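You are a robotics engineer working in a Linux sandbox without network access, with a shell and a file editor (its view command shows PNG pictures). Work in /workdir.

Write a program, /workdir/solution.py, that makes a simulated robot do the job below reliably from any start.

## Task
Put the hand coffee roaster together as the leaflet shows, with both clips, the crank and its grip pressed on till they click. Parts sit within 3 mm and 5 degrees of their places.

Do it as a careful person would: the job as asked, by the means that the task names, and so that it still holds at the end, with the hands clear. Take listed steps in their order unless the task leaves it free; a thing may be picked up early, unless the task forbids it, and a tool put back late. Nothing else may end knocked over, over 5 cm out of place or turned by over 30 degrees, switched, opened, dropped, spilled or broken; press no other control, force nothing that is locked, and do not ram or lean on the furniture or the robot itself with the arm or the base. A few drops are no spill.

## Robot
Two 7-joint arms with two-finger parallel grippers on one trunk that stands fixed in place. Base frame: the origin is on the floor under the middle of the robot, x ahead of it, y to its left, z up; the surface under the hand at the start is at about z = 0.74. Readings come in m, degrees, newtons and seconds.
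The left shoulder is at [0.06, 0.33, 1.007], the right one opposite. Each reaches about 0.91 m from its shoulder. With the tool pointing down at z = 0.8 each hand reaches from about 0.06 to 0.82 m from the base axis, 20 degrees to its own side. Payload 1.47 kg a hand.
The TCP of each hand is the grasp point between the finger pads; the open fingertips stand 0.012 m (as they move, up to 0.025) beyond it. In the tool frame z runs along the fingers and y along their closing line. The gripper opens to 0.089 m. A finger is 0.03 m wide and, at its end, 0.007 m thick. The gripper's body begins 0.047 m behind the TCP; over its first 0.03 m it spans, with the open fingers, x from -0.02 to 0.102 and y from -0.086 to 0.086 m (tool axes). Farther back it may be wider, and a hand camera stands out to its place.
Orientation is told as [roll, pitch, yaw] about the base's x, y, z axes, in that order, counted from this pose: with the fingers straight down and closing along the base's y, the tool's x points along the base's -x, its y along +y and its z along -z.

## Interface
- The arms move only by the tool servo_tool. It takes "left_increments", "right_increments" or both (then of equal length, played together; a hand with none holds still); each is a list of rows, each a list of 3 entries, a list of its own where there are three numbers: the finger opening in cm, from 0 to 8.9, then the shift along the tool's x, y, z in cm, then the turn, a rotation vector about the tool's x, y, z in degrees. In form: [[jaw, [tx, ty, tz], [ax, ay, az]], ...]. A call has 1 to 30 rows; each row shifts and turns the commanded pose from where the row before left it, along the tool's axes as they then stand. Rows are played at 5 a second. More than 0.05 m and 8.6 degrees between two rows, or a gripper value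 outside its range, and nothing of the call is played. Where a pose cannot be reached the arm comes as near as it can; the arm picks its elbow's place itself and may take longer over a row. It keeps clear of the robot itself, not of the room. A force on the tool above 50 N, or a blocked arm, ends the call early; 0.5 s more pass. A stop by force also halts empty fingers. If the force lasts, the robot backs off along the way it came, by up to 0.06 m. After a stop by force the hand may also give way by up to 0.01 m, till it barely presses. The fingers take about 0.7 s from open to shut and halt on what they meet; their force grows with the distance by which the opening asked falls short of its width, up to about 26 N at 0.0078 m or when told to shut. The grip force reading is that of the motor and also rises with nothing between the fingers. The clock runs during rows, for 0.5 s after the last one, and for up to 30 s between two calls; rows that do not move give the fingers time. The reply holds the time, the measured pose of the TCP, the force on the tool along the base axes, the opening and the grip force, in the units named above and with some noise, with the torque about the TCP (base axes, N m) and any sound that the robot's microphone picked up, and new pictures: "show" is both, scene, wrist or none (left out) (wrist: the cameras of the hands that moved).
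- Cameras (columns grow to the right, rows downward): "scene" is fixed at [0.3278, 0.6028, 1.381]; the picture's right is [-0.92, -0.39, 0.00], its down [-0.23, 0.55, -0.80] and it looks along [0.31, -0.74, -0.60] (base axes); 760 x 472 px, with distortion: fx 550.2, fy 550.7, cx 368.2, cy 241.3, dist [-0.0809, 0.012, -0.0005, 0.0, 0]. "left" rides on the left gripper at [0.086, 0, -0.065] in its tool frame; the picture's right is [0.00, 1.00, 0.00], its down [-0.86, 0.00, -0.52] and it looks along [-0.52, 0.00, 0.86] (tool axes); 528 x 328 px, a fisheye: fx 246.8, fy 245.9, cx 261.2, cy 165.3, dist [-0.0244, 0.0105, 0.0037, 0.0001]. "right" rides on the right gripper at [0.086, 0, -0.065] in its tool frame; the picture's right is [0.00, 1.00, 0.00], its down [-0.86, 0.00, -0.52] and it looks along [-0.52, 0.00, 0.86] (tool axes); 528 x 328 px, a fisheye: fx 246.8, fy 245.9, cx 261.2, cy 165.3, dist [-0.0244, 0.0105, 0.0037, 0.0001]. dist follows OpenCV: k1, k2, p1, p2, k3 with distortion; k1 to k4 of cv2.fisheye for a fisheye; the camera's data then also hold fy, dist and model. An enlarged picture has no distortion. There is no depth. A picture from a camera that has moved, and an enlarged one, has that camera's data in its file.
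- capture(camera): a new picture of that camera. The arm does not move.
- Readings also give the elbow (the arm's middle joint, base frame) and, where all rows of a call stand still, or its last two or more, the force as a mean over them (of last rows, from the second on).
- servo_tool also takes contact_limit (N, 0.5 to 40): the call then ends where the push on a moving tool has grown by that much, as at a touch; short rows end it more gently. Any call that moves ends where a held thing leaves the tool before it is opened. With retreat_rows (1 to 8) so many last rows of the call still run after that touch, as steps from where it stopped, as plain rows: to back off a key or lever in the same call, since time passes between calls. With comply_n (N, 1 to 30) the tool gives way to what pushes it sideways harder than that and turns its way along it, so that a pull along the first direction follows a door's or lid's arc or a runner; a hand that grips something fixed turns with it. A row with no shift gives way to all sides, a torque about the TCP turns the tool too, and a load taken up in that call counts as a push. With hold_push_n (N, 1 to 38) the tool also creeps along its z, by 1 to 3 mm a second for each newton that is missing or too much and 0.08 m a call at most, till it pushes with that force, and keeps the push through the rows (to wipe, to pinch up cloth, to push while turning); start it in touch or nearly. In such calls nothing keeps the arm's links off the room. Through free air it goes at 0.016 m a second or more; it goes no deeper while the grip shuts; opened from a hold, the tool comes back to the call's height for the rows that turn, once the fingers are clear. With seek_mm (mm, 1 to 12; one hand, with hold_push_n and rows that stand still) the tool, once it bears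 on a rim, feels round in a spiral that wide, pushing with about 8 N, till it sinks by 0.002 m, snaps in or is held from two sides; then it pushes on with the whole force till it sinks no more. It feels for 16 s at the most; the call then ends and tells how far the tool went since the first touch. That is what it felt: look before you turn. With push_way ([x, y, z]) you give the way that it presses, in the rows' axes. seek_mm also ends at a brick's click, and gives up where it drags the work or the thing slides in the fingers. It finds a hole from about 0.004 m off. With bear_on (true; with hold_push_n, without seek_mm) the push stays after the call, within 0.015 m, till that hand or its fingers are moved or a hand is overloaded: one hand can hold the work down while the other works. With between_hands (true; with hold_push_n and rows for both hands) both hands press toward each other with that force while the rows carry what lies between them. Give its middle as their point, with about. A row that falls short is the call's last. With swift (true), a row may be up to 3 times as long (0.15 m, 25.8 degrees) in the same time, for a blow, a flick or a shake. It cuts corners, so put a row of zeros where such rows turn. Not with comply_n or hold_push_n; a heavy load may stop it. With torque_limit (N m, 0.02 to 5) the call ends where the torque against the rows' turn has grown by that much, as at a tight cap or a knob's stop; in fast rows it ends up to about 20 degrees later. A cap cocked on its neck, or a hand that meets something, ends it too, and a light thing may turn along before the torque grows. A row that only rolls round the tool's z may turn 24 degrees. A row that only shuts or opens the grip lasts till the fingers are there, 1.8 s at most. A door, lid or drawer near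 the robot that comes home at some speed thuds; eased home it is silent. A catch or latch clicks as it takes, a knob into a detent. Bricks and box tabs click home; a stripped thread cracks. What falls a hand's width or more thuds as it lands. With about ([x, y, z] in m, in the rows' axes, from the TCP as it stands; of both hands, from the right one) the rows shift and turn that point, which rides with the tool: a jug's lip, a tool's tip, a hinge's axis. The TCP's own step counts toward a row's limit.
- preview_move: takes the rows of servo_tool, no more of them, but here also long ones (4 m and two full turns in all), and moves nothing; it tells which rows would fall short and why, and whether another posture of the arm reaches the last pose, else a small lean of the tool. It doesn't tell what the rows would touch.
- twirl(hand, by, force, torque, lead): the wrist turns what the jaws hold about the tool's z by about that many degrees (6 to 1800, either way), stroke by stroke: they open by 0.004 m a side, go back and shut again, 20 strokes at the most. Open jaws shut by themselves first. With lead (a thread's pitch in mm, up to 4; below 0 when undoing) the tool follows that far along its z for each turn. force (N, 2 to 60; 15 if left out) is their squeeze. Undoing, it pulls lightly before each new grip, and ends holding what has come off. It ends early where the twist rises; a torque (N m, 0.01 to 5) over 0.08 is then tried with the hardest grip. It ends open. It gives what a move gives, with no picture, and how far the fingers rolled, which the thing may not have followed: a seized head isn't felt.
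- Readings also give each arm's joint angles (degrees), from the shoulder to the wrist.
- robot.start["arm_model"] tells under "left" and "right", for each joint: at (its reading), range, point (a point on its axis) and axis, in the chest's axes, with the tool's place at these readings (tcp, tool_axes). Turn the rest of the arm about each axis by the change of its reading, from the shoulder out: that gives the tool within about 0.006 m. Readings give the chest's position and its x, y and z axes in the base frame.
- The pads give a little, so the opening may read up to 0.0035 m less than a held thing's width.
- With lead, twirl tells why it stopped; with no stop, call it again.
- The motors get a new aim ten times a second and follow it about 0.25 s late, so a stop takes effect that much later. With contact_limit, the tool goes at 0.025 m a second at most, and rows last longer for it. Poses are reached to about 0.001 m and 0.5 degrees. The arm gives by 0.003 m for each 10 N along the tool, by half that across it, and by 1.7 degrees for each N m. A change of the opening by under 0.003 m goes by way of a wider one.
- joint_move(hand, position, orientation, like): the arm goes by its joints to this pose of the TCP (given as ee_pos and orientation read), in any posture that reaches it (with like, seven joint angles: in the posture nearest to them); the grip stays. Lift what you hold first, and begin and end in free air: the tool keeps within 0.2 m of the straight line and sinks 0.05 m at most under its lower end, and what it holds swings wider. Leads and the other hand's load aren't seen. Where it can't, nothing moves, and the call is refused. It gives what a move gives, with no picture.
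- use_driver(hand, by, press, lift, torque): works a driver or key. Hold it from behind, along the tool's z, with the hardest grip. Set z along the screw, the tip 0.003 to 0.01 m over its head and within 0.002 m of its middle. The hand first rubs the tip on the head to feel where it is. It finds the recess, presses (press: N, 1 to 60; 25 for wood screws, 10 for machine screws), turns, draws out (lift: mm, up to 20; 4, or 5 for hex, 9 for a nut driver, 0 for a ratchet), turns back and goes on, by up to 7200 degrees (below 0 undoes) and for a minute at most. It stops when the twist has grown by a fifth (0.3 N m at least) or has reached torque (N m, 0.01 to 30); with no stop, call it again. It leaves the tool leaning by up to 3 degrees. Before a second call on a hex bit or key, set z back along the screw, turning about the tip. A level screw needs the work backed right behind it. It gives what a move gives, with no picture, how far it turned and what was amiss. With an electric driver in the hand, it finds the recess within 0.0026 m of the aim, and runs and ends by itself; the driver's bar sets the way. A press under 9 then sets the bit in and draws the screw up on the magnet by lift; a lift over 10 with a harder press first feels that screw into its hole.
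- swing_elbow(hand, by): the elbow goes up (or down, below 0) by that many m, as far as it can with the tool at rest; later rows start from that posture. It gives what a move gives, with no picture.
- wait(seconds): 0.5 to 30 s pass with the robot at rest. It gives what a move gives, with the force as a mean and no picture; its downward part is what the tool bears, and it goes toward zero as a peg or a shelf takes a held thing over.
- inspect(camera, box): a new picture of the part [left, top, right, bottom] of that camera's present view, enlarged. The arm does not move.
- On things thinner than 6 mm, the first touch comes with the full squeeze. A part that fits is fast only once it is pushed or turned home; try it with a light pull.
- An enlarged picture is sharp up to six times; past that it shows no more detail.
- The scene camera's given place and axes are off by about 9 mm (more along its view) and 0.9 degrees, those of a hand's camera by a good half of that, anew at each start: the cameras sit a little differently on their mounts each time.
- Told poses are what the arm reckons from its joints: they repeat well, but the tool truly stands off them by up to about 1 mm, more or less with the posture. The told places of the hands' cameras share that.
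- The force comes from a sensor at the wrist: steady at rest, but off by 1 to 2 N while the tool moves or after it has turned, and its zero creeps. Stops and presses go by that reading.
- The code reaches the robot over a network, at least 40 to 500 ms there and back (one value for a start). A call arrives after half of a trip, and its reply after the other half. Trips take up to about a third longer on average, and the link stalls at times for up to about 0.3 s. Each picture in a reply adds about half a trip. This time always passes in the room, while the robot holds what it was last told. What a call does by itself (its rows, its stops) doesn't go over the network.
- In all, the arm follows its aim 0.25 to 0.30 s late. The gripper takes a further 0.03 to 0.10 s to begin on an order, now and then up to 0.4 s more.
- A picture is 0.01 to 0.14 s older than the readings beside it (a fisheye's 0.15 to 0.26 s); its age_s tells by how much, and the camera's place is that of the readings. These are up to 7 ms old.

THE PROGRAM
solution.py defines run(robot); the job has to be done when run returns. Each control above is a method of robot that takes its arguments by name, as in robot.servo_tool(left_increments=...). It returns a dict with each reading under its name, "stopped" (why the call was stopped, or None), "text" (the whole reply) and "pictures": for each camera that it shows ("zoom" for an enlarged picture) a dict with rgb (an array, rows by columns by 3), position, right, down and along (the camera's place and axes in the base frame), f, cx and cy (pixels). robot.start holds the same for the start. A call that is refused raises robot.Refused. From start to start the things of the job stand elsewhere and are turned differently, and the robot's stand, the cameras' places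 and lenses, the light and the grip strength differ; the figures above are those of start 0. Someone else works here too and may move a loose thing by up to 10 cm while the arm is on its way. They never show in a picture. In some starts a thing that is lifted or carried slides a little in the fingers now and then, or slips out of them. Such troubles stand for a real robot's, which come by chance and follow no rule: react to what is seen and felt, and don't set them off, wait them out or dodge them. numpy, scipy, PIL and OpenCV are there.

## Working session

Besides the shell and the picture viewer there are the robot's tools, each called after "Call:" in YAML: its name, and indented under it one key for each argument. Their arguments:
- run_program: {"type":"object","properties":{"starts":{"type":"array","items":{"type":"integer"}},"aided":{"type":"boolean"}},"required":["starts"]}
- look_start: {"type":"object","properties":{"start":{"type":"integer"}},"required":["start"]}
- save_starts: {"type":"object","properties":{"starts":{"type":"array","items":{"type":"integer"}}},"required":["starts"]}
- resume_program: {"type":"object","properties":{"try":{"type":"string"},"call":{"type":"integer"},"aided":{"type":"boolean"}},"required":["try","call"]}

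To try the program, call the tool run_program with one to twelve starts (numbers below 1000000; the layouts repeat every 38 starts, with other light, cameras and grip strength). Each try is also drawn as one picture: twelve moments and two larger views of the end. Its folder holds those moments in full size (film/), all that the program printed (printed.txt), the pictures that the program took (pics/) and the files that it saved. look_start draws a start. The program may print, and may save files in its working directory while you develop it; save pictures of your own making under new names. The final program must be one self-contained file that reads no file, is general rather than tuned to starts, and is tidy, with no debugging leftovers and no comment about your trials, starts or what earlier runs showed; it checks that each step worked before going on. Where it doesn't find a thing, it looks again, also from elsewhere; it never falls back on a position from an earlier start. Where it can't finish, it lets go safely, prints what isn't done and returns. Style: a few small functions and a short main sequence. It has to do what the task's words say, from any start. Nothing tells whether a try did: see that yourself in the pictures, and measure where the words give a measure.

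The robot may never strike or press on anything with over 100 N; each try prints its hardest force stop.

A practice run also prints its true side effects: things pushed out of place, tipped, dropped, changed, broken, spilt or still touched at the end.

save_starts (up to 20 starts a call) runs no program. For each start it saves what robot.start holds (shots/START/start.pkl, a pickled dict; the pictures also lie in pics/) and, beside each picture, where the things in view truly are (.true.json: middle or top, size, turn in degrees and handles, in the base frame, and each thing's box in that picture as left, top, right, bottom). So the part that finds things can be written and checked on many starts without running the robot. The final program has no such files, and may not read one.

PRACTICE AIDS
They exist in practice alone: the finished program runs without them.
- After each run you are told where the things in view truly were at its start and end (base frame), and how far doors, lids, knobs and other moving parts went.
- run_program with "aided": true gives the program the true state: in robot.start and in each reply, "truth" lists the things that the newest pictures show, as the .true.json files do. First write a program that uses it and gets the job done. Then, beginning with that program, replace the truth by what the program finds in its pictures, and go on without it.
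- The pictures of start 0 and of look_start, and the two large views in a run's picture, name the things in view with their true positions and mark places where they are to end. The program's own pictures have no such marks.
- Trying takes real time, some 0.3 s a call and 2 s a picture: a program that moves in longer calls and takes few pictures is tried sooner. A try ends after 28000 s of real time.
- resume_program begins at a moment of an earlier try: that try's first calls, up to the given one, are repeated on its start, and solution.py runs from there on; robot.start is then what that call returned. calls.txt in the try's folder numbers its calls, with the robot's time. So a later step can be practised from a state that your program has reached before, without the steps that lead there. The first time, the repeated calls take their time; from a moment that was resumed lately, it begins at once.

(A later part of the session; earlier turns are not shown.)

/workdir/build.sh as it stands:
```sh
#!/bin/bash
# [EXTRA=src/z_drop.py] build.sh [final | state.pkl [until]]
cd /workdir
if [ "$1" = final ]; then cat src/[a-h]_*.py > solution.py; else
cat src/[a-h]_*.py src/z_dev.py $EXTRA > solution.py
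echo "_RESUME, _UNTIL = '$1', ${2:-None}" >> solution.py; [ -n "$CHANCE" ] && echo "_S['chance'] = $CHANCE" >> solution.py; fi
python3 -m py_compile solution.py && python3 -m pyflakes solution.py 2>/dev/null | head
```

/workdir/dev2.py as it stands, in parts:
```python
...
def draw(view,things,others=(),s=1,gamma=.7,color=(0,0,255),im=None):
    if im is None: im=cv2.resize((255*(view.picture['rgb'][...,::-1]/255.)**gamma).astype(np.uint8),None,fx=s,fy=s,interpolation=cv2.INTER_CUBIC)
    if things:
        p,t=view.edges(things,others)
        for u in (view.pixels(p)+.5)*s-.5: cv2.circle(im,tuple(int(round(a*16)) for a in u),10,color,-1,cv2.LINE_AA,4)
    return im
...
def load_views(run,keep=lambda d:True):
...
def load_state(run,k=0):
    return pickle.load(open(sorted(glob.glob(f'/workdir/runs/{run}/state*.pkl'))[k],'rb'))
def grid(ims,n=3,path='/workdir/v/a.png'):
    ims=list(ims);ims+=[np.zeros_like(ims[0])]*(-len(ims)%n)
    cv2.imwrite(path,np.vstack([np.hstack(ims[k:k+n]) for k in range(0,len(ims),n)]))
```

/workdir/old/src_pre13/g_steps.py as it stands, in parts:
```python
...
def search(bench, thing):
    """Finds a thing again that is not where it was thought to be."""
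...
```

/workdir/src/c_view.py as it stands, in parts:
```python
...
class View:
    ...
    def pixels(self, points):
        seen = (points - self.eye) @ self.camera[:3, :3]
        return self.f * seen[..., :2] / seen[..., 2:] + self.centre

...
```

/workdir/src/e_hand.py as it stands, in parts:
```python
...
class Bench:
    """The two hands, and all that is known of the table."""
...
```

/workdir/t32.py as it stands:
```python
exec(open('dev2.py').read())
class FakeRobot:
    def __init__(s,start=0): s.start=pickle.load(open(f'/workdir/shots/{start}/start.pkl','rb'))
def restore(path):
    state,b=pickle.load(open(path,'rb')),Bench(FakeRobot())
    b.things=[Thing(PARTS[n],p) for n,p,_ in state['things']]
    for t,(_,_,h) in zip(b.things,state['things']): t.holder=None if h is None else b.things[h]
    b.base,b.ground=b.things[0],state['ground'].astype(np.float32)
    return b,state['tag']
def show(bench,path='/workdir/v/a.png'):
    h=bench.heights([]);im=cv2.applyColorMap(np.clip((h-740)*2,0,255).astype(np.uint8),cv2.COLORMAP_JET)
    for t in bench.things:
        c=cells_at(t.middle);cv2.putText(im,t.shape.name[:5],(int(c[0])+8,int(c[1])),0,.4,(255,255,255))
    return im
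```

Call:
run_program:
  starts: [0,2,5,9,12,13,15,16,17,18,19,10]
  aided: true

```text
start 0: the program ran to its end; ended at 987 s after 454 calls; force stops 0; side effects: none; picture: runs/015_start0/film.png
truly, at the start (base frame, m): iron roaster base middle [0.61, -0.096, 0.754], turned 91.0 degrees; chaff pan middle [0.746, -0.062, 0.751], turned -22.0 degrees; brass burner cup middle [0.472, -0.098, 0.754], turned -12.0 degrees; felt wick pad middle [0.528, 0.187, 0.748], turned 85.0 degrees; black flame ring middle [0.551, 0.097, 0.747], turned 18.0 degrees; snuffer lid middle [0.869, 0.187, 0.751], turned 18.0 degrees; copper wind shield middle [0.648, 0.056, 0.772], turned -59.0 degrees; red drum stand middle [0.713, 0.095, 0.802], turned -59.0 degrees; brass bearing block middle [0.569, -0.345, 0.748], turned -121.0 degrees; copper wind shield middle [0.68, 0.075, 0.772], turned -59.0 degrees; red drum stand middle [0.746, 0.114, 0.802], turned -59.0 degrees; brass bearing block middle [0.472, 0.027, 0.748], turned 167.0 degrees; pierced steel drum middle [0.775, -0.262, 0.773], turned 164.0 degrees; black keeper clip middle [0.516, -0.23, 0.749], turned -34.0 degrees; black keeper clip middle [0.681, -0.359, 0.749], turned 55.0 degrees; roaster crank middle [0.387, -0.085, 0.753], turned 52.0 degrees
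truly, at the end (base frame, m): iron roaster base middle [0.56, -0.031, 0.754], turned -90.0 degrees; chaff pan middle [0.73, -0.06, 0.751], turned -12.0 degrees; brass burner cup middle [0.552, -0.035, 0.764], turned -41.0 degrees; felt wick pad middle [0.509, 0.153, 0.749], turned 12.0 degrees; black flame ring middle [0.557, -0.034, 0.783], turned 3.0 degrees; snuffer lid middle [0.726, 0.108, 0.772], turned 105.0 degrees; copper wind shield middle [0.597, -0.031, 0.776], turned -90.0 degrees; red drum stand middle [0.709, 0.092, 0.802], turned -59.0 degrees; brass bearing block middle [0.56, -0.092, 0.776], turned 179.0 degrees; copper wind shield middle [0.577, -0.025, 0.785], turned -76.0 degrees; red drum stand middle [0.75, 0.117, 0.802], turned -59.0 degrees; brass bearing block middle [0.523, 0.03, 0.776], turned 76.0 degrees; pierced steel drum middle [0.778, -0.263, 0.772], turned 166.0 degrees; black keeper clip middle [0.552, 0.077, 0.749], turned 13.0 degrees; black keeper clip middle [0.616, -0.237, 0.749], turned 105.0 degrees; roaster crank middle [0.388, -0.018, 0.749], turned 7.0 degrees
154 the chaff pan has slipped out of the fingers
175 the burner cup has slipped out of the fingers
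195 the wick has slipped out of the fingers
215 the flame ring has slipped out of the fingers
236 the snuffer lid has slipped out of the fingers
254 the fingers met something on the way down
258 the fingers met something on the way down
266 the wind shield has slipped out of the fingers
287 the wind shield has slipped out of the fingers
308 the bearing block has slipped out of the fingers
330 the bearing block has slipped out of the fingers
349 the drum has slipped out of the fingers
369 the clip has slipped out of the fingers
390 the clip has slipped out of the fingers
410 the crank has slipped out of the fingers
431 the grip has slipped out of the fingers

start 2: the program ran to its end; ended at 1063 s after 461 calls; force stops 0; side effects: none; picture: runs/015_start2/film.png
truly, at the start (base frame, m): iron roaster base middle [0.633, 0.041, 0.754], turned 177.0 degrees; chaff pan middle [0.794, -0.005, 0.751], turned -12.0 degrees; brass burner cup middle [0.493, 0.057, 0.754], turned -175.0 degrees; felt wick pad middle [0.692, 0.127, 0.748], turned 79.0 degrees; black flame ring middle [0.511, 0.323, 0.747], turned 36.0 degrees; snuffer lid middle [0.587, 0.331, 0.751], turned 86.0 degrees; copper wind shield middle [0.643, 0.24, 0.772], turned -98.0 degrees; red drum stand middle [0.718, 0.229, 0.802], turned -98.0 degrees; brass bearing block middle [0.499, 0.202, 0.748], turned -19.0 degrees; copper wind shield middle [0.68, 0.234, 0.772], turned -98.0 degrees; red drum stand middle [0.756, 0.223, 0.802], turned -98.0 degrees; brass bearing block middle [0.699, -0.151, 0.748], turned -119.0 degrees; pierced steel drum middle [0.791, -0.159, 0.773], turned 158.0 degrees; black keeper clip middle [0.579, -0.171, 0.749], turned 53.0 degrees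; black keeper clip middle [0.44, -0.137, 0.749], turned -3.0 degrees; roaster crank middle [0.666, -0.1, 0.753], turned -176.0 degrees
truly, at the end (base frame, m): iron roaster base middle [0.56, -0.051, 0.754], turned -100.0 degrees; chaff pan middle [0.56, -0.051, 0.761], turned -101.0 degrees; brass burner cup middle [0.559, -0.051, 0.768], turned -158.0 degrees; felt wick pad middle [0.558, -0.052, 0.766], turned 69.0 degrees; black flame ring middle [0.511, 0.324, 0.747], turned 34.0 degrees; snuffer lid middle [0.554, -0.052, 0.786], turned 51.0 degrees; copper wind shield middle [0.631, -0.066, 0.746], turned -99.0 degrees; red drum stand middle [0.718, 0.232, 0.802], turned -99.0 degrees; brass bearing block middle [0.572, 0.077, 0.747], turned -8.0 degrees; copper wind shield middle [0.638, 0.132, 0.741], turned -174.0 degrees; red drum stand middle [0.791, 0.141, 0.772], turned 30.0 degrees; brass bearing block middle [0.554, -0.166, 0.748], turned -180.0 degrees; pierced steel drum middle [0.673, -0.145, 0.767], turned 159.0 degrees; black keeper clip middle [0.517, -0.143, 0.749], turned 3.0 degrees; black keeper clip middle [0.608, 0.049, 0.749], turned -34.0 degrees; roaster crank middle [0.711, -0.14, 0.753], turned -116.0 degrees
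182 the burner cup has slipped out of the fingers
202 the wick has slipped out of the fingers
222 the flame ring has slipped out of the fingers
242 the snuffer lid has slipped out of the fingers
263 the stand has slipped out of the fingers
281 the stand has slipped out of the fingers
291 the wind shield has slipped out of the fingers
314 the wind shield has slipped out of the fingers
335 the bearing block has slipped out of the fingers
357 the bearing block has slipped out of the fingers
376 the drum has slipped out of the fingers
397 the clip has slipped out of the fingers
418 the clip has slipped out of the fingers
429 the fingers do not get at the crank
437 the grip has slipped out of the fingers

start 5: the program ran to its end; ended at 1067 s after 495 calls; force stops 0; side effects: none; picture: runs/015_start5/film.png
truly, at the start (base frame, m): iron roaster base middle [0.466, 0.103, 0.754], turned 60.0 degrees; chaff pan middle [0.694, 0.044, 0.751], turned 74.0 degrees; brass burner cup middle [0.5, -0.095, 0.754], turned 50.0 degrees; felt wick pad middle [0.669, 0.297, 0.748], turned 3.0 degrees; black flame ring middle [0.544, 0.245, 0.747], turned -115.0 degrees; snuffer lid middle [0.628, 0.243, 0.751], turned 4.0 degrees; copper wind shield middle [0.686, 0.199, 0.772], turned -88.0 degrees; red drum stand middle [0.762, 0.201, 0.802], turned -88.0 degrees; brass bearing block middle [0.44, -0.186, 0.748], turned -158.0 degrees; copper wind shield middle [0.724, 0.2, 0.772], turned -88.0 degrees; red drum stand middle [0.8, 0.202, 0.802], turned -88.0 degrees; brass bearing block middle [0.567, -0.2, 0.748], turned -171.0 degrees; pierced steel drum middle [0.755, -0.144, 0.773], turned -174.0 degrees; black keeper clip middle [0.619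, 0.12, 0.749], turned 65.0 degrees; black keeper clip middle [0.504, -0.026, 0.749], turned 89.0 degrees; roaster crank middle [0.662, -0.103, 0.753], turned -43.0 degrees
truly, at the end (base frame, m): iron roaster base middle [0.42, 0.05, 0.754], turned -100.0 degrees; chaff pan middle [0.42, 0.05, 0.761], turned 80.0 degrees; brass burner cup middle [0.42, 0.05, 0.768], turned 100.0 degrees; felt wick pad middle [0.419, 0.049, 0.766], turned -37.0 degrees; black flame ring middle [0.42, 0.05, 0.783], turned -141.0 degrees; snuffer lid middle [0.42, 0.05, 0.794], turned -21.0 degrees; copper wind shield middle [0.685, 0.189, 0.772], turned -88.0 degrees; red drum stand middle [0.44, 0.165, 0.759], turned 170.0 degrees; brass bearing block middle [0.553, 0.052, 0.748], turned 109.0 degrees; copper wind shield middle [0.59, 0.173, 0.741], turned -136.0 degrees; red drum stand middle [0.594, 0.003, 0.744], turned 169.0 degrees; brass bearing block middle [0.408, -0.013, 0.776], turned 169.0 degrees; pierced steel drum middle [0.754, -0.14, 0.773], turned -172.0 degrees; black keeper clip middle [0.53, 0.031, 0.748], turned -23.0 degrees; black keeper clip middle [0.489, 0.003, 0.749], turned 101.0 degrees; roaster crank middle [0.604, -0.083, 0.749], turned 21.0 degrees
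271 the stand has slipped out of the fingers
292 the stand has slipped out of the fingers
310 the wind shield has slipped out of the fingers
330 the wind shield has slipped out of the fingers
351 the bearing block has slipped out of the fingers
373 the bearing block has slipped out of the fingers
392 the drum has slipped out of the fingers
413 the clip has slipped out of the fingers
432 the clip has slipped out of the fingers
454 the crank has slipped out of the fingers
475 the grip has slipped out of the fingers

start 9: the program ran to its end; ended at 1127 s after 525 calls; force stops 0; side effects: none; picture: runs/015_start9/film.png
truly, at the start (base frame, m): iron roaster base middle [0.538, 0.038, 0.754], turned -80.0 degrees; chaff pan middle [0.668, 0.049, 0.751], turned 87.0 degrees; brass burner cup middle [0.337, -0.038, 0.754], turned 108.0 degrees; felt wick pad middle [0.549, 0.261, 0.748], turned 64.0 degrees; black flame ring middle [0.537, 0.171, 0.747], turned 64.0 degrees; snuffer lid middle [0.741, 0.017, 0.751], turned 133.0 degrees; copper wind shield middle [0.616, 0.254, 0.772], turned -107.0 degrees; red drum stand middle [0.689, 0.232, 0.802], turned -107.0 degrees; brass bearing block middle [0.523, -0.1, 0.748], turned 68.0 degrees; copper wind shield middle [0.653, 0.243, 0.772], turned -107.0 degrees; red drum stand middle [0.725, 0.22, 0.802], turned -107.0 degrees; brass bearing block middle [0.433, 0.07, 0.748], turned 6.0 degrees; pierced steel drum middle [0.718, -0.104, 0.773], turned -176.0 degrees; black keeper clip middle [0.611, -0.13, 0.749], turned -15.0 degrees; black keeper clip middle [0.392, -0.071, 0.749], turned 81.0 degrees; roaster crank middle [0.392, -0.152, 0.753], turned 10.0 degrees
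truly, at the end (base frame, m): iron roaster base middle [0.538, 0.038, 0.754], turned -80.0 degrees; chaff pan middle [0.538, 0.037, 0.761], turned 100.0 degrees; brass burner cup middle [0.538, 0.037, 0.768], turned 86.0 degrees; felt wick pad middle [0.537, 0.038, 0.766], turned 43.0 degrees; black flame ring middle [0.538, 0.036, 0.783], turned 61.0 degrees; snuffer lid middle [0.539, 0.036, 0.794], turned 66.0 degrees; copper wind shield middle [0.573, 0.044, 0.776], turned -81.0 degrees; red drum stand middle [0.527, 0.099, 0.806], turned -170.0 degrees; brass bearing block middle [0.549, -0.022, 0.846], turned -170.0 degrees; copper wind shield middle [0.503, 0.033, 0.776], turned 100.0 degrees; red drum stand middle [0.548, -0.023, 0.806], turned 10.0 degrees; brass bearing block middle [0.526, 0.1, 0.846], turned 10.0 degrees; pierced steel drum middle [0.713, -0.101, 0.773], turned -157.0 degrees; black keeper clip middle [0.611, -0.131, 0.749], turned -15.0 degrees; black keeper clip middle [0.441, -0.009, 0.749], turned 117.0 degrees; roaster crank middle [0.414, -0.152, 0.749], turned 27.0 degrees
428 the drum has slipped out of the fingers
449 the clip has slipped out of the fingers
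470 the clip has slipped out of the fingers
491 the crank has slipped out of the fingers
511 the grip has slipped out of the fingers

start 12: the program ran to its end; ended at 1029 s after 490 calls; force stops 0; side effects: none; picture: runs/015_start12/film.png
truly, at the start (base frame, m): iron roaster base middle [0.578, -0.011, 0.754], turned -4.0 degrees; chaff pan middle [0.715, 0.043, 0.751], turned 95.0 degrees; brass burner cup middle [0.391, 0.246, 0.754], turned -63.0 degrees; felt wick pad middle [0.692, 0.328, 0.748], turned 101.0 degrees; black flame ring middle [0.581, 0.105, 0.747], turned 45.0 degrees; snuffer lid middle [0.478, 0.288, 0.751], turned 109.0 degrees; copper wind shield middle [0.655, 0.192, 0.772], turned -86.0 degrees; red drum stand middle [0.731, 0.198, 0.802], turned -86.0 degrees; brass bearing block middle [0.572, 0.188, 0.748], turned 95.0 degrees; copper wind shield middle [0.693, 0.195, 0.772], turned -86.0 degrees; red drum stand middle [0.769, 0.2, 0.802], turned -86.0 degrees; brass bearing block middle [0.691, -0.151, 0.748], turned 164.0 degrees; pierced steel drum middle [0.775, -0.137, 0.773], turned -173.0 degrees; black keeper clip middle [0.597, -0.246, 0.749], turned -162.0 degrees; black keeper clip middle [0.441, -0.022, 0.749], turned 170.0 degrees; roaster crank middle [0.473, -0.186, 0.753], turned 71.0 degrees
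truly, at the end (base frame, m): iron roaster base middle [0.551, -0.04, 0.754], turned -100.0 degrees; chaff pan middle [0.551, -0.04, 0.761], turned 80.0 degrees; brass burner cup middle [0.552, -0.04, 0.768], turned 19.0 degrees; felt wick pad middle [0.655, 0.109, 0.749], turned 100.0 degrees; black flame ring middle [0.552, -0.04, 0.783], turned 64.0 degrees; snuffer lid middle [0.553, -0.039, 0.794], turned 79.0 degrees; copper wind shield middle [0.66, 0.11, 0.76], turned -83.0 degrees; red drum stand middle [0.596, 0.06, 0.761], turned -9.0 degrees; brass bearing block middle [0.524, 0.131, 0.747], turned 61.0 degrees; copper wind shield middle [0.692, 0.195, 0.772], turned -86.0 degrees; red drum stand middle [0.757, 0.185, 0.816], turned -91.0 degrees; brass bearing block middle [0.539, -0.102, 0.776], turned 170.0 degrees; pierced steel drum middle [0.678, -0.113, 0.768], turned 4.0 degrees; black keeper clip middle [0.545, -0.102, 0.793], turned 174.0 degrees; black keeper clip middle [0.543, 0.084, 0.748], turned 113.0 degrees; roaster crank middle [0.537, -0.158, 0.749], turned 24.0 degrees
159 the chaff pan has slipped out of the fingers
181 the burner cup has slipped out of the fingers
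202 the wick has slipped out of the fingers
224 the flame ring has slipped out of the fingers
246 the snuffer lid has slipped out of the fingers
267 the stand has slipped out of the fingers
286 the stand has slipped out of the fingers
304 the wind shield has slipped out of the fingers
322 the wind shield has slipped out of the fingers
341 the bearing block has slipped out of the fingers
362 the bearing block has slipped out of the fingers
381 the drum has slipped out of the fingers
403 the clip has slipped out of the fingers
424 the clip has slipped out of the fingers
445 the crank has slipped out of the fingers
464 the grip has slipped out of the fingers

start 13: the program ran to its end; ended at 1166 s after 493 calls; force stops 0; side effects: dr drum is still touched; picture: runs/015_start13/film.png
truly, at the start (base frame, m): iron roaster base middle [0.39, 0.046, 0.754], turned 52.0 degrees; chaff pan middle [0.581, -0.006, 0.751], turned -30.0 degrees; brass burner cup middle [0.606, 0.119, 0.754], turned 136.0 degrees; felt wick pad middle [0.532, 0.289, 0.748], turned -147.0 degrees; black flame ring middle [0.383, 0.188, 0.747], turned -66.0 degrees; snuffer lid middle [0.5, 0.23, 0.751], turned 23.0 degrees; copper wind shield middle [0.634, 0.25, 0.772], turned -88.0 degrees; red drum stand middle [0.71, 0.253, 0.802], turned -88.0 degrees; brass bearing block middle [0.461, -0.098, 0.748], turned 72.0 degrees; copper wind shield middle [0.672, 0.251, 0.772], turned -88.0 degrees; red drum stand middle [0.748, 0.254, 0.802], turned -88.0 degrees; brass bearing block middle [0.392, -0.124, 0.748], turned 86.0 degrees; pierced steel drum middle [0.617, -0.175, 0.773], turned 178.0 degrees; black keeper clip middle [0.471, -0.206, 0.749], turned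 155.0 degrees; black keeper clip middle [0.766, -0.214, 0.749], turned 49.0 degrees; roaster crank middle [0.694, 0.095, 0.753], turned 68.0 degrees
truly, at the end (base frame, m): iron roaster base middle [0.441, 0.04, 0.754], turned -100.0 degrees; chaff pan middle [0.453, 0.039, 0.768], turned -100.0 degrees; brass burner cup middle [0.45, 0.039, 0.775], turned 98.0 degrees; felt wick pad middle [0.554, 0.042, 0.748], turned -169.0 degrees; black flame ring middle [0.367, 0.197, 0.747], turned -73.0 degrees; snuffer lid middle [0.446, 0.04, 0.778], turned -17.0 degrees; copper wind shield middle [0.556, 0.196, 0.741], turned -90.0 degrees; red drum stand middle [0.709, 0.259, 0.802], turned -88.0 degrees; brass bearing block middle [0.432, -0.021, 0.776], turned 170.0 degrees; copper wind shield middle [0.673, 0.253, 0.772], turned -88.0 degrees; red drum stand middle [0.748, 0.254, 0.802], turned -88.0 degrees; brass bearing block middle [0.404, -0.108, 0.748], turned 91.0 degrees; pierced steel drum middle [0.131, 0.054, 0.767], turned -180.0 degrees; black keeper clip middle [0.472, -0.206, 0.749], turned 153.0 degrees; black keeper clip middle [0.767, -0.214, 0.749], turned 48.0 degrees; roaster crank middle [0.687, 0.047, 0.749], turned 51.0 degrees
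150 the chaff pan has slipped out of the fingers
170 the burner cup has slipped out of the fingers
189 the wick has slipped out of the fingers
247 the flame ring has slipped out of the fingers
267 the snuffer lid has slipped out of the fingers
287 the stand has slipped out of the fingers
305 the left hand does not get to its place
318 the wind shield has slipped out of the fingers
338 the wind shield has slipped out of the fingers
358 the bearing block has slipped out of the fingers
380 the bearing block has slipped out of the fingers
401 the drum has slipped out of the fingers
410 the clip has slipped out of the fingers
428 the clip has slipped out of the fingers
447 the crank has slipped out of the fingers
468 the grip has slipped out of the fingers

start 15: the program ran to its end; ended at 1142 s after 489 calls; force stops 0; side effects: none; picture: runs/015_start15/film.png
truly, at the start (base frame, m): iron roaster base middle [0.544, -0.221, 0.754], turned -93.0 degrees; chaff pan middle [0.597, -0.054, 0.751], turned -84.0 degrees; brass burner cup middle [0.495, 0.162, 0.754], turned 130.0 degrees; felt wick pad middle [0.706, -0.123, 0.748], turned 55.0 degrees; black flame ring middle [0.363, 0.015, 0.747], turned -7.0 degrees; snuffer lid middle [0.515, 0.082, 0.751], turned -102.0 degrees; copper wind shield middle [0.625, 0.101, 0.772], turned -85.0 degrees; red drum stand middle [0.701, 0.107, 0.802], turned -85.0 degrees; brass bearing block middle [0.648, -0.256, 0.748], turned 175.0 degrees; copper wind shield middle [0.663, 0.104, 0.772], turned -85.0 degrees; red drum stand middle [0.739, 0.11, 0.802], turned -85.0 degrees; brass bearing block middle [0.414, -0.209, 0.748], turned -74.0 degrees; pierced steel drum middle [0.739, -0.293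, 0.773], turned 177.0 degrees; black keeper clip middle [0.596, -0.35, 0.749], turned -96.0 degrees; black keeper clip middle [0.657, -0.189, 0.749], turned -172.0 degrees; roaster crank middle [0.447, -0.308, 0.753], turned -31.0 degrees
truly, at the end (base frame, m): iron roaster base middle [0.44, -0.04, 0.754], turned -100.0 degrees; chaff pan middle [0.44, -0.04, 0.761], turned -100.0 degrees; brass burner cup middle [0.44, -0.04, 0.768], turned -120.0 degrees; black flame ring middle [0.44, -0.04, 0.783], turned -28.0 degrees; snuffer lid middle [0.52, 0.108, 0.751], turned -124.0 degrees; copper wind shield middle [0.476, -0.047, 0.776], turned -100.0 degrees; red drum stand middle [0.461, 0.056, 0.763], turned -16.0 degrees; brass bearing block middle [0.534, -0.173, 0.748], turned 176.0 degrees; copper wind shield middle [0.404, -0.036, 0.785], turned -100.0 degrees; red drum stand middle [0.739, 0.108, 0.802], turned -85.0 degrees; brass bearing block middle [0.43, -0.107, 0.776], turned -44.0 degrees; pierced steel drum middle [0.451, -0.051, 0.817], turned 169.0 degrees; black keeper clip middle [0.52, -0.061, 0.749], turned -101.0 degrees; black keeper clip middle [0.511, -0.13, 0.748], turned -9.0 degrees; roaster crank middle [0.375, -0.242, 0.749], turned 33.0 degrees; wooden crank grip middle [0.503, -0.049, 0.761], turned -33.0 degrees
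218 the wick has slipped out of the fingers
240 the flame ring has slipped out of the fingers
259 the snuffer lid has slipped out of the fingers
278 the stand has slipped out of the fingers
297 the stand has slipped out of the fingers
312 the wind shield has slipped out of the fingers
334 the wind shield has slipped out of the fingers
356 the bearing block has slipped out of the fingers
376 the bearing block has slipped out of the fingers
397 the drum has slipped out of the fingers
408 the clip has slipped out of the fingers
427 the clip has slipped out of the fingers
447 the crank has slipped out of the fingers
466 the grip has slipped out of the fingers

start 16: the program ran to its end; ended at 968 s after 458 calls; force stops 0; side effects: none; picture: runs/015_start16/film.png
truly, at the start (base frame, m): iron roaster base middle [0.495, -0.022, 0.754], turned -78.0 degrees; chaff pan middle [0.663, -0.055, 0.751], turned -161.0 degrees; brass burner cup middle [0.624, 0.102, 0.754], turned 101.0 degrees; felt wick pad middle [0.469, 0.114, 0.748], turned -35.0 degrees; black flame ring middle [0.382, 0.242, 0.747], turned -71.0 degrees; snuffer lid middle [0.498, 0.178, 0.751], turned 160.0 degrees; copper wind shield middle [0.619, 0.201, 0.772], turned -79.0 degrees; red drum stand middle [0.693, 0.215, 0.802], turned -79.0 degrees; brass bearing block middle [0.606, -0.248, 0.748], turned 170.0 degrees; copper wind shield middle [0.656, 0.208, 0.772], turned -79.0 degrees; red drum stand middle [0.73, 0.223, 0.802], turned -79.0 degrees; brass bearing block middle [0.372, -0.067, 0.748], turned 92.0 degrees; pierced steel drum middle [0.73, -0.235, 0.773], turned 158.0 degrees; black keeper clip middle [0.735, 0.078, 0.749], turned 166.0 degrees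; black keeper clip middle [0.431, -0.2, 0.749], turned -172.0 degrees; roaster crank middle [0.761, -0.065, 0.753], turned -79.0 degrees
truly, at the end (base frame, m): iron roaster base middle [0.495, -0.022, 0.754], turned -78.0 degrees; chaff pan middle [0.494, -0.021, 0.761], turned -78.0 degrees; brass burner cup middle [0.494, -0.022, 0.768], turned 22.0 degrees; felt wick pad middle [0.495, -0.021, 0.766], turned -37.0 degrees; black flame ring middle [0.494, -0.022, 0.783], turned -105.0 degrees; snuffer lid middle [0.494, -0.023, 0.794], turned 141.0 degrees; copper wind shield middle [0.62, 0.202, 0.772], turned -79.0 degrees; red drum stand middle [0.567, 0.203, 0.754], turned 25.0 degrees; brass bearing block middle [0.522, -0.049, 0.778], turned 91.0 degrees; copper wind shield middle [0.56, 0.067, 0.747], turned 139.0 degrees; red drum stand middle [0.507, -0.083, 0.815], turned -168.0 degrees; brass bearing block middle [0.4, -0.067, 0.747], turned 107.0 degrees; pierced steel drum middle [0.491, 0.003, 0.827], turned -131.0 degrees; black keeper clip middle [0.504, -0.054, 0.787], turned -142.0 degrees; black keeper clip middle [0.321, -0.059, 0.749], turned -6.0 degrees; roaster crank middle [0.557, -0.051, 0.754], turned 134.0 degrees
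249 the stand has slipped out of the fingers
261 the stand has slipped out of the fingers
283 the wind shield has slipped out of the fingers
302 the wind shield has slipped out of the fingers
321 the bearing block has slipped out of the fingers
343 the bearing block has slipped out of the fingers
363 the drum has slipped out of the fingers
374 the clip has slipped out of the fingers
394 the clip has slipped out of the fingers
416 the crank has slipped out of the fingers
437 the grip has slipped out of the fingers

start 17: the program ran to its end; ended at 1070 s after 474 calls; force stops 0; side effects: none; picture: runs/015_start17/film.png
truly, at the start (base frame, m): iron roaster base middle [0.593, -0.148, 0.754], turned 87.0 degrees; chaff pan middle [0.718, -0.085, 0.751], turned -80.0 degrees; brass burner cup middle [0.49, 0.095, 0.754], turned -40.0 degrees; felt wick pad middle [0.647, 0.189, 0.748], turned -110.0 degrees; black flame ring middle [0.405, -0.026, 0.747], turned -2.0 degrees; snuffer lid middle [0.565, 0.127, 0.751], turned -143.0 degrees; copper wind shield middle [0.638, 0.09, 0.772], turned -90.0 degrees; red drum stand middle [0.714, 0.09, 0.802], turned -90.0 degrees; brass bearing block middle [0.497, -0.223, 0.748], turned -82.0 degrees; copper wind shield middle [0.676, 0.09, 0.772], turned -90.0 degrees; red drum stand middle [0.752, 0.09, 0.802], turned -90.0 degrees; brass bearing block middle [0.707, -0.179, 0.748], turned 128.0 degrees; pierced steel drum middle [0.715, -0.333, 0.773], turned -176.0 degrees; black keeper clip middle [0.447, -0.139, 0.749], turned 13.0 degrees; black keeper clip middle [0.587, 0.036, 0.749], turned 74.0 degrees; roaster crank middle [0.547, -0.303, 0.753], turned -72.0 degrees
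truly, at the end (base frame, m): iron roaster base middle [0.49, -0.021, 0.754], turned -100.0 degrees; chaff pan middle [0.49, -0.02, 0.761], turned -100.0 degrees; brass burner cup middle [0.489, -0.021, 0.768], turned 57.0 degrees; felt wick pad middle [0.49, -0.02, 0.766], turned -134.0 degrees; black flame ring middle [0.489, -0.021, 0.783], turned 3.0 degrees; snuffer lid middle [0.488, -0.021, 0.794], turned -159.0 degrees; copper wind shield middle [0.581, -0.012, 0.754], turned -116.0 degrees; red drum stand middle [0.5, 0.04, 0.806], turned 170.0 degrees; brass bearing block middle [0.496, -0.223, 0.748], turned -81.0 degrees; copper wind shield middle [0.453, -0.015, 0.776], turned -100.0 degrees; red drum stand middle [0.752, 0.092, 0.802], turned -90.0 degrees; brass bearing block middle [0.625, -0.145, 0.748], turned 77.0 degrees; pierced steel drum middle [0.743, -0.024, 0.768], turned -167.0 degrees; black keeper clip middle [0.504, 0.018, 0.772], turned 170.0 degrees; black keeper clip middle [0.588, 0.036, 0.749], turned 73.0 degrees; roaster crank middle [0.463, -0.189, 0.749], turned -102.0 degrees
119 the left hand does not get to its place
308 the stand has slipped out of the fingers
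326 the stand has slipped out of the fingers
344 the wind shield has slipped out of the fingers
356 the wind shield has slipped out of the fingers
377 the bearing block has slipped out of the fingers
397 the bearing block has slipped out of the fingers
416 the drum has slipped out of the fingers
427 the clip has slipped out of the fingers
440 the clip is not where it was
449 the crank has slipped out of the fingers
464 the grip is not where it was

start 18: the program ran to its end; ended at 1095 s after 499 calls; force stops 0; side effects: none; picture: runs/015_start18/film.png
truly, at the start (base frame, m): iron roaster base middle [0.605, 0.043, 0.754], turned -88.0 degrees; chaff pan middle [0.723, 0.1, 0.751], turned 104.0 degrees; brass burner cup middle [0.55, 0.262, 0.754], turned 124.0 degrees; felt wick pad middle [0.488, 0.16, 0.748], turned -75.0 degrees; black flame ring middle [0.553, -0.109, 0.747], turned 87.0 degrees; snuffer lid middle [0.681, -0.083, 0.751], turned -102.0 degrees; copper wind shield middle [0.675, 0.269, 0.772], turned -102.0 degrees; red drum stand middle [0.75, 0.253, 0.802], turned -102.0 degrees; brass bearing block middle [0.504, 0.005, 0.748], turned 73.0 degrees; copper wind shield middle [0.712, 0.261, 0.772], turned -102.0 degrees; red drum stand middle [0.787, 0.246, 0.802], turned -102.0 degrees; brass bearing block middle [0.459, -0.031, 0.748], turned -65.0 degrees; pierced steel drum middle [0.78, -0.11, 0.773], turned 178.0 degrees; black keeper clip middle [0.508, 0.072, 0.749], turned -11.0 degrees; black keeper clip middle [0.66, -0.199, 0.749], turned 53.0 degrees; roaster crank middle [0.605, -0.131, 0.753], turned -84.0 degrees
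truly, at the end (base frame, m): iron roaster base middle [0.605, 0.043, 0.754], turned -88.0 degrees; chaff pan middle [0.606, 0.043, 0.761], turned 92.0 degrees; brass burner cup middle [0.606, 0.043, 0.768], turned 35.0 degrees; felt wick pad middle [0.604, 0.043, 0.766], turned -88.0 degrees; black flame ring middle [0.605, 0.043, 0.783], turned 103.0 degrees; snuffer lid middle [0.605, 0.044, 0.794], turned -85.0 degrees; copper wind shield middle [0.681, 0.108, 0.741], turned -87.0 degrees; red drum stand middle [0.603, 0.105, 0.806], turned -178.0 degrees; brass bearing block middle [0.487, -0.044, 0.747], turned 174.0 degrees; copper wind shield middle [0.712, 0.257, 0.772], turned -102.0 degrees; red drum stand middle [0.607, -0.019, 0.806], turned -178.0 degrees; brass bearing block middle [0.604, 0.105, 0.846], turned 3.0 degrees; pierced steel drum middle [0.609, 0.035, 0.844], turned -179.0 degrees; black keeper clip middle [0.528, 0.078, 0.749], turned 22.0 degrees; black keeper clip middle [0.607, -0.02, 0.864], turned 1.0 degrees; roaster crank middle [0.61, -0.073, 0.753], turned -105.0 degrees
330 the wind shield has slipped out of the fingers
345 the wind shield has slipped out of the fingers
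364 the bearing block has slipped out of the fingers
385 the bearing block has slipped out of the fingers
405 the drum has slipped out of the fingers
416 the clip has slipped out of the fingers
437 the clip has slipped out of the fingers
460 the crank has slipped out of the fingers
481 the grip has slipped out of the fingers

start 19: the program ran to its end; ended at 985 s after 459 calls; force stops 0; side effects: none; picture: runs/015_start19/film.png
truly, at the start (base frame, m): iron roaster base middle [0.544, -0.075, 0.754], turned -78.0 degrees; chaff pan middle [0.696, -0.031, 0.751], turned 22.0 degrees; brass burner cup middle [0.55, -0.212, 0.754], turned -6.0 degrees; felt wick pad middle [0.417, -0.025, 0.748], turned 152.0 degrees; black flame ring middle [0.427, -0.134, 0.747], turned 54.0 degrees; snuffer lid middle [0.356, 0.046, 0.751], turned -21.0 degrees; copper wind shield middle [0.546, 0.149, 0.772], turned -124.0 degrees; red drum stand middle [0.61, 0.107, 0.802], turned -124.0 degrees; brass bearing block middle [0.565, -0.337, 0.748], turned -7.0 degrees; copper wind shield middle [0.578, 0.128, 0.772], turned -124.0 degrees; red drum stand middle [0.641, 0.086, 0.802], turned -124.0 degrees; brass bearing block middle [0.415, -0.076, 0.748], turned 178.0 degrees; pierced steel drum middle [0.738, -0.273, 0.773], turned 178.0 degrees; black keeper clip middle [0.718, -0.143, 0.749], turned -78.0 degrees; black keeper clip middle [0.436, -0.225, 0.749], turned -15.0 degrees; roaster crank middle [0.653, -0.316, 0.753], turned 25.0 degrees
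truly, at the end (base frame, m): iron roaster base middle [0.544, -0.075, 0.754], turned -78.0 degrees; chaff pan middle [0.545, -0.075, 0.761], turned 102.0 degrees; brass burner cup middle [0.544, -0.075, 0.768], turned -84.0 degrees; felt wick pad middle [0.544, -0.075, 0.766], turned 134.0 degrees; black flame ring middle [0.544, -0.075, 0.783], turned 66.0 degrees; snuffer lid middle [0.544, -0.075, 0.794], turned -39.0 degrees; copper wind shield middle [0.579, -0.068, 0.776], turned -78.0 degrees; red drum stand middle [0.532, -0.014, 0.806], turned -168.0 degrees; brass bearing block middle [0.556, -0.171, 0.748], turned 9.0 degrees; copper wind shield middle [0.51, -0.081, 0.785], turned -78.0 degrees; red drum stand middle [0.557, -0.136, 0.806], turned -168.0 degrees; brass bearing block middle [0.531, -0.044, 0.764], turned -163.0 degrees; pierced steel drum middle [0.637, -0.17, 0.768], turned -175.0 degrees; black keeper clip middle [0.69, -0.138, 0.749], turned -102.0 degrees; black keeper clip middle [0.532, -0.015, 0.864], turned 13.0 degrees; roaster crank middle [0.632, -0.283, 0.749], turned -20.0 degrees
284 the wind shield has slipped out of the fingers
307 the wind shield has slipped out of the fingers
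330 the bearing block has slipped out of the fingers
351 the bearing block has slipped out of the fingers
372 the drum has slipped out of the fingers
383 the clip has slipped out of the fingers
403 the clip has slipped out of the fingers
422 the crank has slipped out of the fingers
441 the grip has slipped out of the fingers

start 10: the program ran to its end; ended at 942 s after 446 calls; force stops 0; side effects: none; picture: runs/015_start10/film.png
truly, at the start (base frame, m): iron roaster base middle [0.561, -0.066, 0.754], turned -96.0 degrees; chaff pan middle [0.664, -0.037, 0.751], turned -91.0 degrees; brass burner cup middle [0.397, 0.053, 0.754], turned -112.0 degrees; felt wick pad middle [0.437, -0.107, 0.748], turned -173.0 degrees; black flame ring middle [0.447, -0.042, 0.747], turned -15.0 degrees; snuffer lid middle [0.837, 0.206, 0.751], turned -153.0 degrees; copper wind shield middle [0.555, 0.186, 0.772], turned -100.0 degrees; red drum stand middle [0.629, 0.173, 0.802], turned -100.0 degrees; brass bearing block middle [0.681, 0.046, 0.748], turned 95.0 degrees; copper wind shield middle [0.592, 0.179, 0.772], turned -100.0 degrees; red drum stand middle [0.667, 0.166, 0.802], turned -100.0 degrees; brass bearing block middle [0.529, -0.217, 0.748], turned 177.0 degrees; pierced steel drum middle [0.73, -0.219, 0.773], turned 180.0 degrees; black keeper clip middle [0.641, -0.181, 0.749], turned -178.0 degrees; black keeper clip middle [0.446, -0.294, 0.749], turned 164.0 degrees; roaster crank middle [0.735, 0.042, 0.753], turned 124.0 degrees
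truly, at the end (base frame, m): iron roaster base middle [0.561, -0.066, 0.754], turned -96.0 degrees; chaff pan middle [0.561, -0.065, 0.761], turned -96.0 degrees; brass burner cup middle [0.561, -0.064, 0.768], turned 137.0 degrees; felt wick pad middle [0.56, -0.063, 0.766], turned 177.0 degrees; black flame ring middle [0.561, -0.064, 0.783], turned -21.0 degrees; snuffer lid middle [0.697, 0.167, 0.751], turned 178.0 degrees; copper wind shield middle [0.599, -0.07, 0.785], turned -97.0 degrees; red drum stand middle [0.635, 0.175, 0.802], turned -100.0 degrees; brass bearing block middle [0.682, 0.046, 0.748], turned 95.0 degrees; copper wind shield middle [0.579, 0.103, 0.755], turned 78.0 degrees; red drum stand middle [0.685, 0.087, 0.762], turned -59.0 degrees; brass bearing block middle [0.568, -0.004, 0.776], turned 168.0 degrees; pierced steel drum middle [0.552, -0.198, 0.772], turned 157.0 degrees; black keeper clip middle [0.473, -0.045, 0.749], turned 44.0 degrees; black keeper clip middle [0.557, -0.004, 0.793], turned 171.0 degrees; roaster crank middle [0.737, 0.037, 0.753], turned 130.0 degrees
213 the flame ring has slipped out of the fingers
233 the snuffer lid has slipped out of the fingers
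253 the stand has slipped out of the fingers
273 the stand has slipped out of the fingers
291 the wind shield has slipped out of the fingers
313 the wind shield has slipped out of the fingers
334 the bearing block has slipped out of the fingers
348 the bearing block is not where it was
357 the drum has slipped out of the fingers
367 the clip has slipped out of the fingers
387 the clip has slipped out of the fingers
406 the crank has slipped out of the fingers
425 the grip has slipped out of the fingers
```

```bash
cd /workdir
for r in runs/015_start*; do grep -h SAMPLE $r/log.txt | sed -e "s@^@${r#runs/015_start} @" ; done | python3 -c "
import sys,re,collections,numpy as np
D=collections.defaultdict(list)
for l in sys.stdin:
    s=l.split()[0];m=re.search(r'SAMPLE (\d+) (.*) lost at \[(.*?)\] true (.*)',l);p=np.array(m[3].split(),float);t=re.findall(r'-?\d+\.?\d*',m[4])
    D[m[2]].append(f'{s}:?' if not t else f'{s}:z{float(t[2])-740:.0f} t{t[3]} d{np.hypot(float(t[0])-p[0],float(t[1])-p[1]):.0f}')
for k,v in D.items(): print(k,'|'.join(v))
"; grep -h "TROUBLE" runs/015_start*/log.txt | grep -v slipped | cut -c1-170; grep -h "TRUE" runs/015_start*/log.txt | python3 -c "
import sys,re
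for l in sys.stdin:
    v=[float(x) for x in re.search(r'\[([^\]t]*)\] tilt',l)[1].split()]
    if max(map(abs,v))>4: print(l.strip()[:120])
" | head -20
```

```text
chaff pan 0:z11 t0 d16|12:z21 t0 d1|13:z36 t3 d12
burner cup 0:z24 t0 d8|12:z28 t0 d2|13:z35 t16 d10|2:z28 t0 d2
wick 0:z9 t180 d97|12:z9 t180 d101|13:z8 t0 d62|15:z26 t0 d1|2:z26 t0 d2
flame ring 0:z43 t24 d3|10:z43 t0 d0|12:z43 t0 d2|13:z7 t0 d8|15:z43 t0 d0|2:z7 t0 d1
snuffer lid 0:z32 t120 d46|10:z11 t0 d86|12:z54 t0 d4|13:z38 t30 d5|15:z11 t0 d7|2:z46 t0 d3
wind shield 0:z36 t4 d1|0:z45 t11 d52|10:z45 t11 d1|10:z15 t89 d173|12:z20 t90 d71|12:z32 t2 d2|13:z1 t90 d53|13:z32 t2 d36|15:z36 t0 d1|15:z45 t11 d2|16:z32 t5 d2|16:z7 t78 d55|17:?|17:z17 t102 d120|18:z1 t90 d30|18:z32 t4 d4|19:z36 t0 d0|19:z45 t10 d2|2:z51 t3 d1|2:z1 t90 d38|5:z32 t3 d10|5:z1 t90 d43
bearing block 0:z36 t0 d4|0:z36 t0 d1|10:z36 t0 d0|12:z7 t90 d84|12:z36 t0 d1|13:z8 t0 d24|13:z36 t0 d2|15:z36 t0 d30|15:z8 t0 d59|16:z7 t90 d21|16:z129 t57 d18|17:z8 t0 d0|17:z8 t0 d19|18:z106 t0 d1|18:z7 t90 d95|19:z24 t116 d29|19:z8 t0 d36|2:z7 t90 d67|2:z8 t180 d54|5:z8 t0 d134|5:z36 t0 d0
drum 0:z32 t0 d2|10:?|12:z28 t0 d32|13:?|15:?|16:?|17:?|18:?|19:?|2:z27 t0 d112|5:z33 t0 d67|9:z33 t0 d5
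clip 0:z9 t180 d47|0:z9 t0 d13|10:z53 t0 d12|10:z9 t0 d116|12:z8 t90 d66|12:z53 t0 d6|13:z9 t0 d1|13:z9 t0 d1|15:z9 t180 d53|15:z8 t90 d86|16:z9 t180 d142|16:z47 t112 d28|17:z32 t153 d12|18:z9 t0 d5|18:z124 t0 d2|19:z124 t0 d1|19:z9 t0 d18|2:z9 t180 d55|2:z9 t0 d42|5:z9 t0 d24|5:z8 t90 d128|9:z9 t0 d14|9:z9 t0 d26
crank 0:z9 t90 d36|10:z13 t0 d5|12:z9 t90 d58|13:z9 t90 d32|15:z9 t90 d53|16:z14 t151 d110|17:z9 t90 d16|18:z13 t0 d47|19:z9 t90 d16|5:z9 t90 d37|9:z9 t90 d55
grip 0:?|10:?|12:?|13:?|15:?|16:?|18:?|19:?|2:?|5:?|9:?
stand 10:z62 t0 d2|10:z56 t0 d24|12:z21 t71 d15|12:z76 t0 d29|13:z62 t0 d28|15:z23 t69 d36|15:z62 t0 d57|16:?|16:z14 t93 d291|17:z66 t3 d1|17:z62 t0 d2|2:z62 t0 d4|2:?|5:z19 t106 d56|5:z4 t90 d82
[254 t=618 cpu=100]   TROUBLE close_on<close_on<pick_up<take : the fingers met something on the way down
[258 t=622 cpu=100]   TROUBLE close_on<close_on<pick_up<take : the fingers met something on the way down
[348 t=775 cpu=108]   TROUBLE confirm<pick_up<take<_sample : the bearing block is not where it was
[305 t=833 cpu=257]   TROUBLE travel<_sample<do_step<run<run : the left hand does not get to its place
[119 t=348 cpu=90]   TROUBLE travel<overlook<survey<take_stock : the left hand does not get to its place
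[440 t=1009 cpu=151]   TROUBLE confirm<pick_up<take<_sample : the clip is not where it was
[464 t=1065 cpu=154]   TROUBLE confirm<pick_up<take<_sample : the grip is not where it was
[429 t=1000 cpu=130]   TROUBLE relay<take<_sample<do_step : the fingers do not get at the crank
```

```bash
cd /workdir && cat > ds.py <<'E'
# data set of practice drops from run 015
exec(open('t32.py').read())
import re,sys
def samples(s):
    run=f'015_start{s}';V=load_views(run,lambda d:d.get('tag'));st=load_state(run,0);out=[]
    log={int(m[1]):m for m in re.finditer(r'SAMPLE (\d+) (.*) lost at \[(.*?)\] true (.*)',open(f'runs/{run}/log.txt').read())}
    for k,m in log.items():
        wide=[v for v in V if v.tag[0]==k and v.tag[2]=='wide' and v.who=='both'];close=[v for v in V if v.tag[0]==k and v.tag[2]=='close' and v.who=='both']
        if not wide: continue
        t=[float(x) for x in re.findall(r'-?\d+\.?\d*',m[4])]
        b=Bench(FakeRobot());b.things=wide[0].things;b.base=b.things[0];b.ground=st['ground'].astype(np.float32);b.table=st['table']
        out.append(dict(s=s,k=k,wide=wide,close=close,bench=b,i=wide[0].tag[1],lost=np.array(m[3].split(),float),true=np.array(t[:3]) if t else None,tilt=t[3] if t else None))
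    return out
E
cat > t62.py <<'E'
exec(open('ds.py').read())
ims=[]
for s,ks in ((0,(3,4,8)),(16,(6,8,13,14)),(19,(9,)),(12,(5,))):
    for d in samples(s):
        if d['k'] in ks:
            v=d['wide'][1];im=draw(v,[]);cv2.putText(im,f"{s}:{d['k']} {d['bench'].things[d['i']].shape.name}",(5,20),0,.6,(0,255,255),2)
            if d['true'] is not None: cv2.circle(im,tuple(v.pixels(d['true']).astype(int).tolist()),50,(0,255,0),1)
            ims.append(im)
grid(ims,3)
E
export OMP_NUM_THREADS=1 OPENBLAS_NUM_THREADS=1; python3 t62.py
```

```text
(no output)
```

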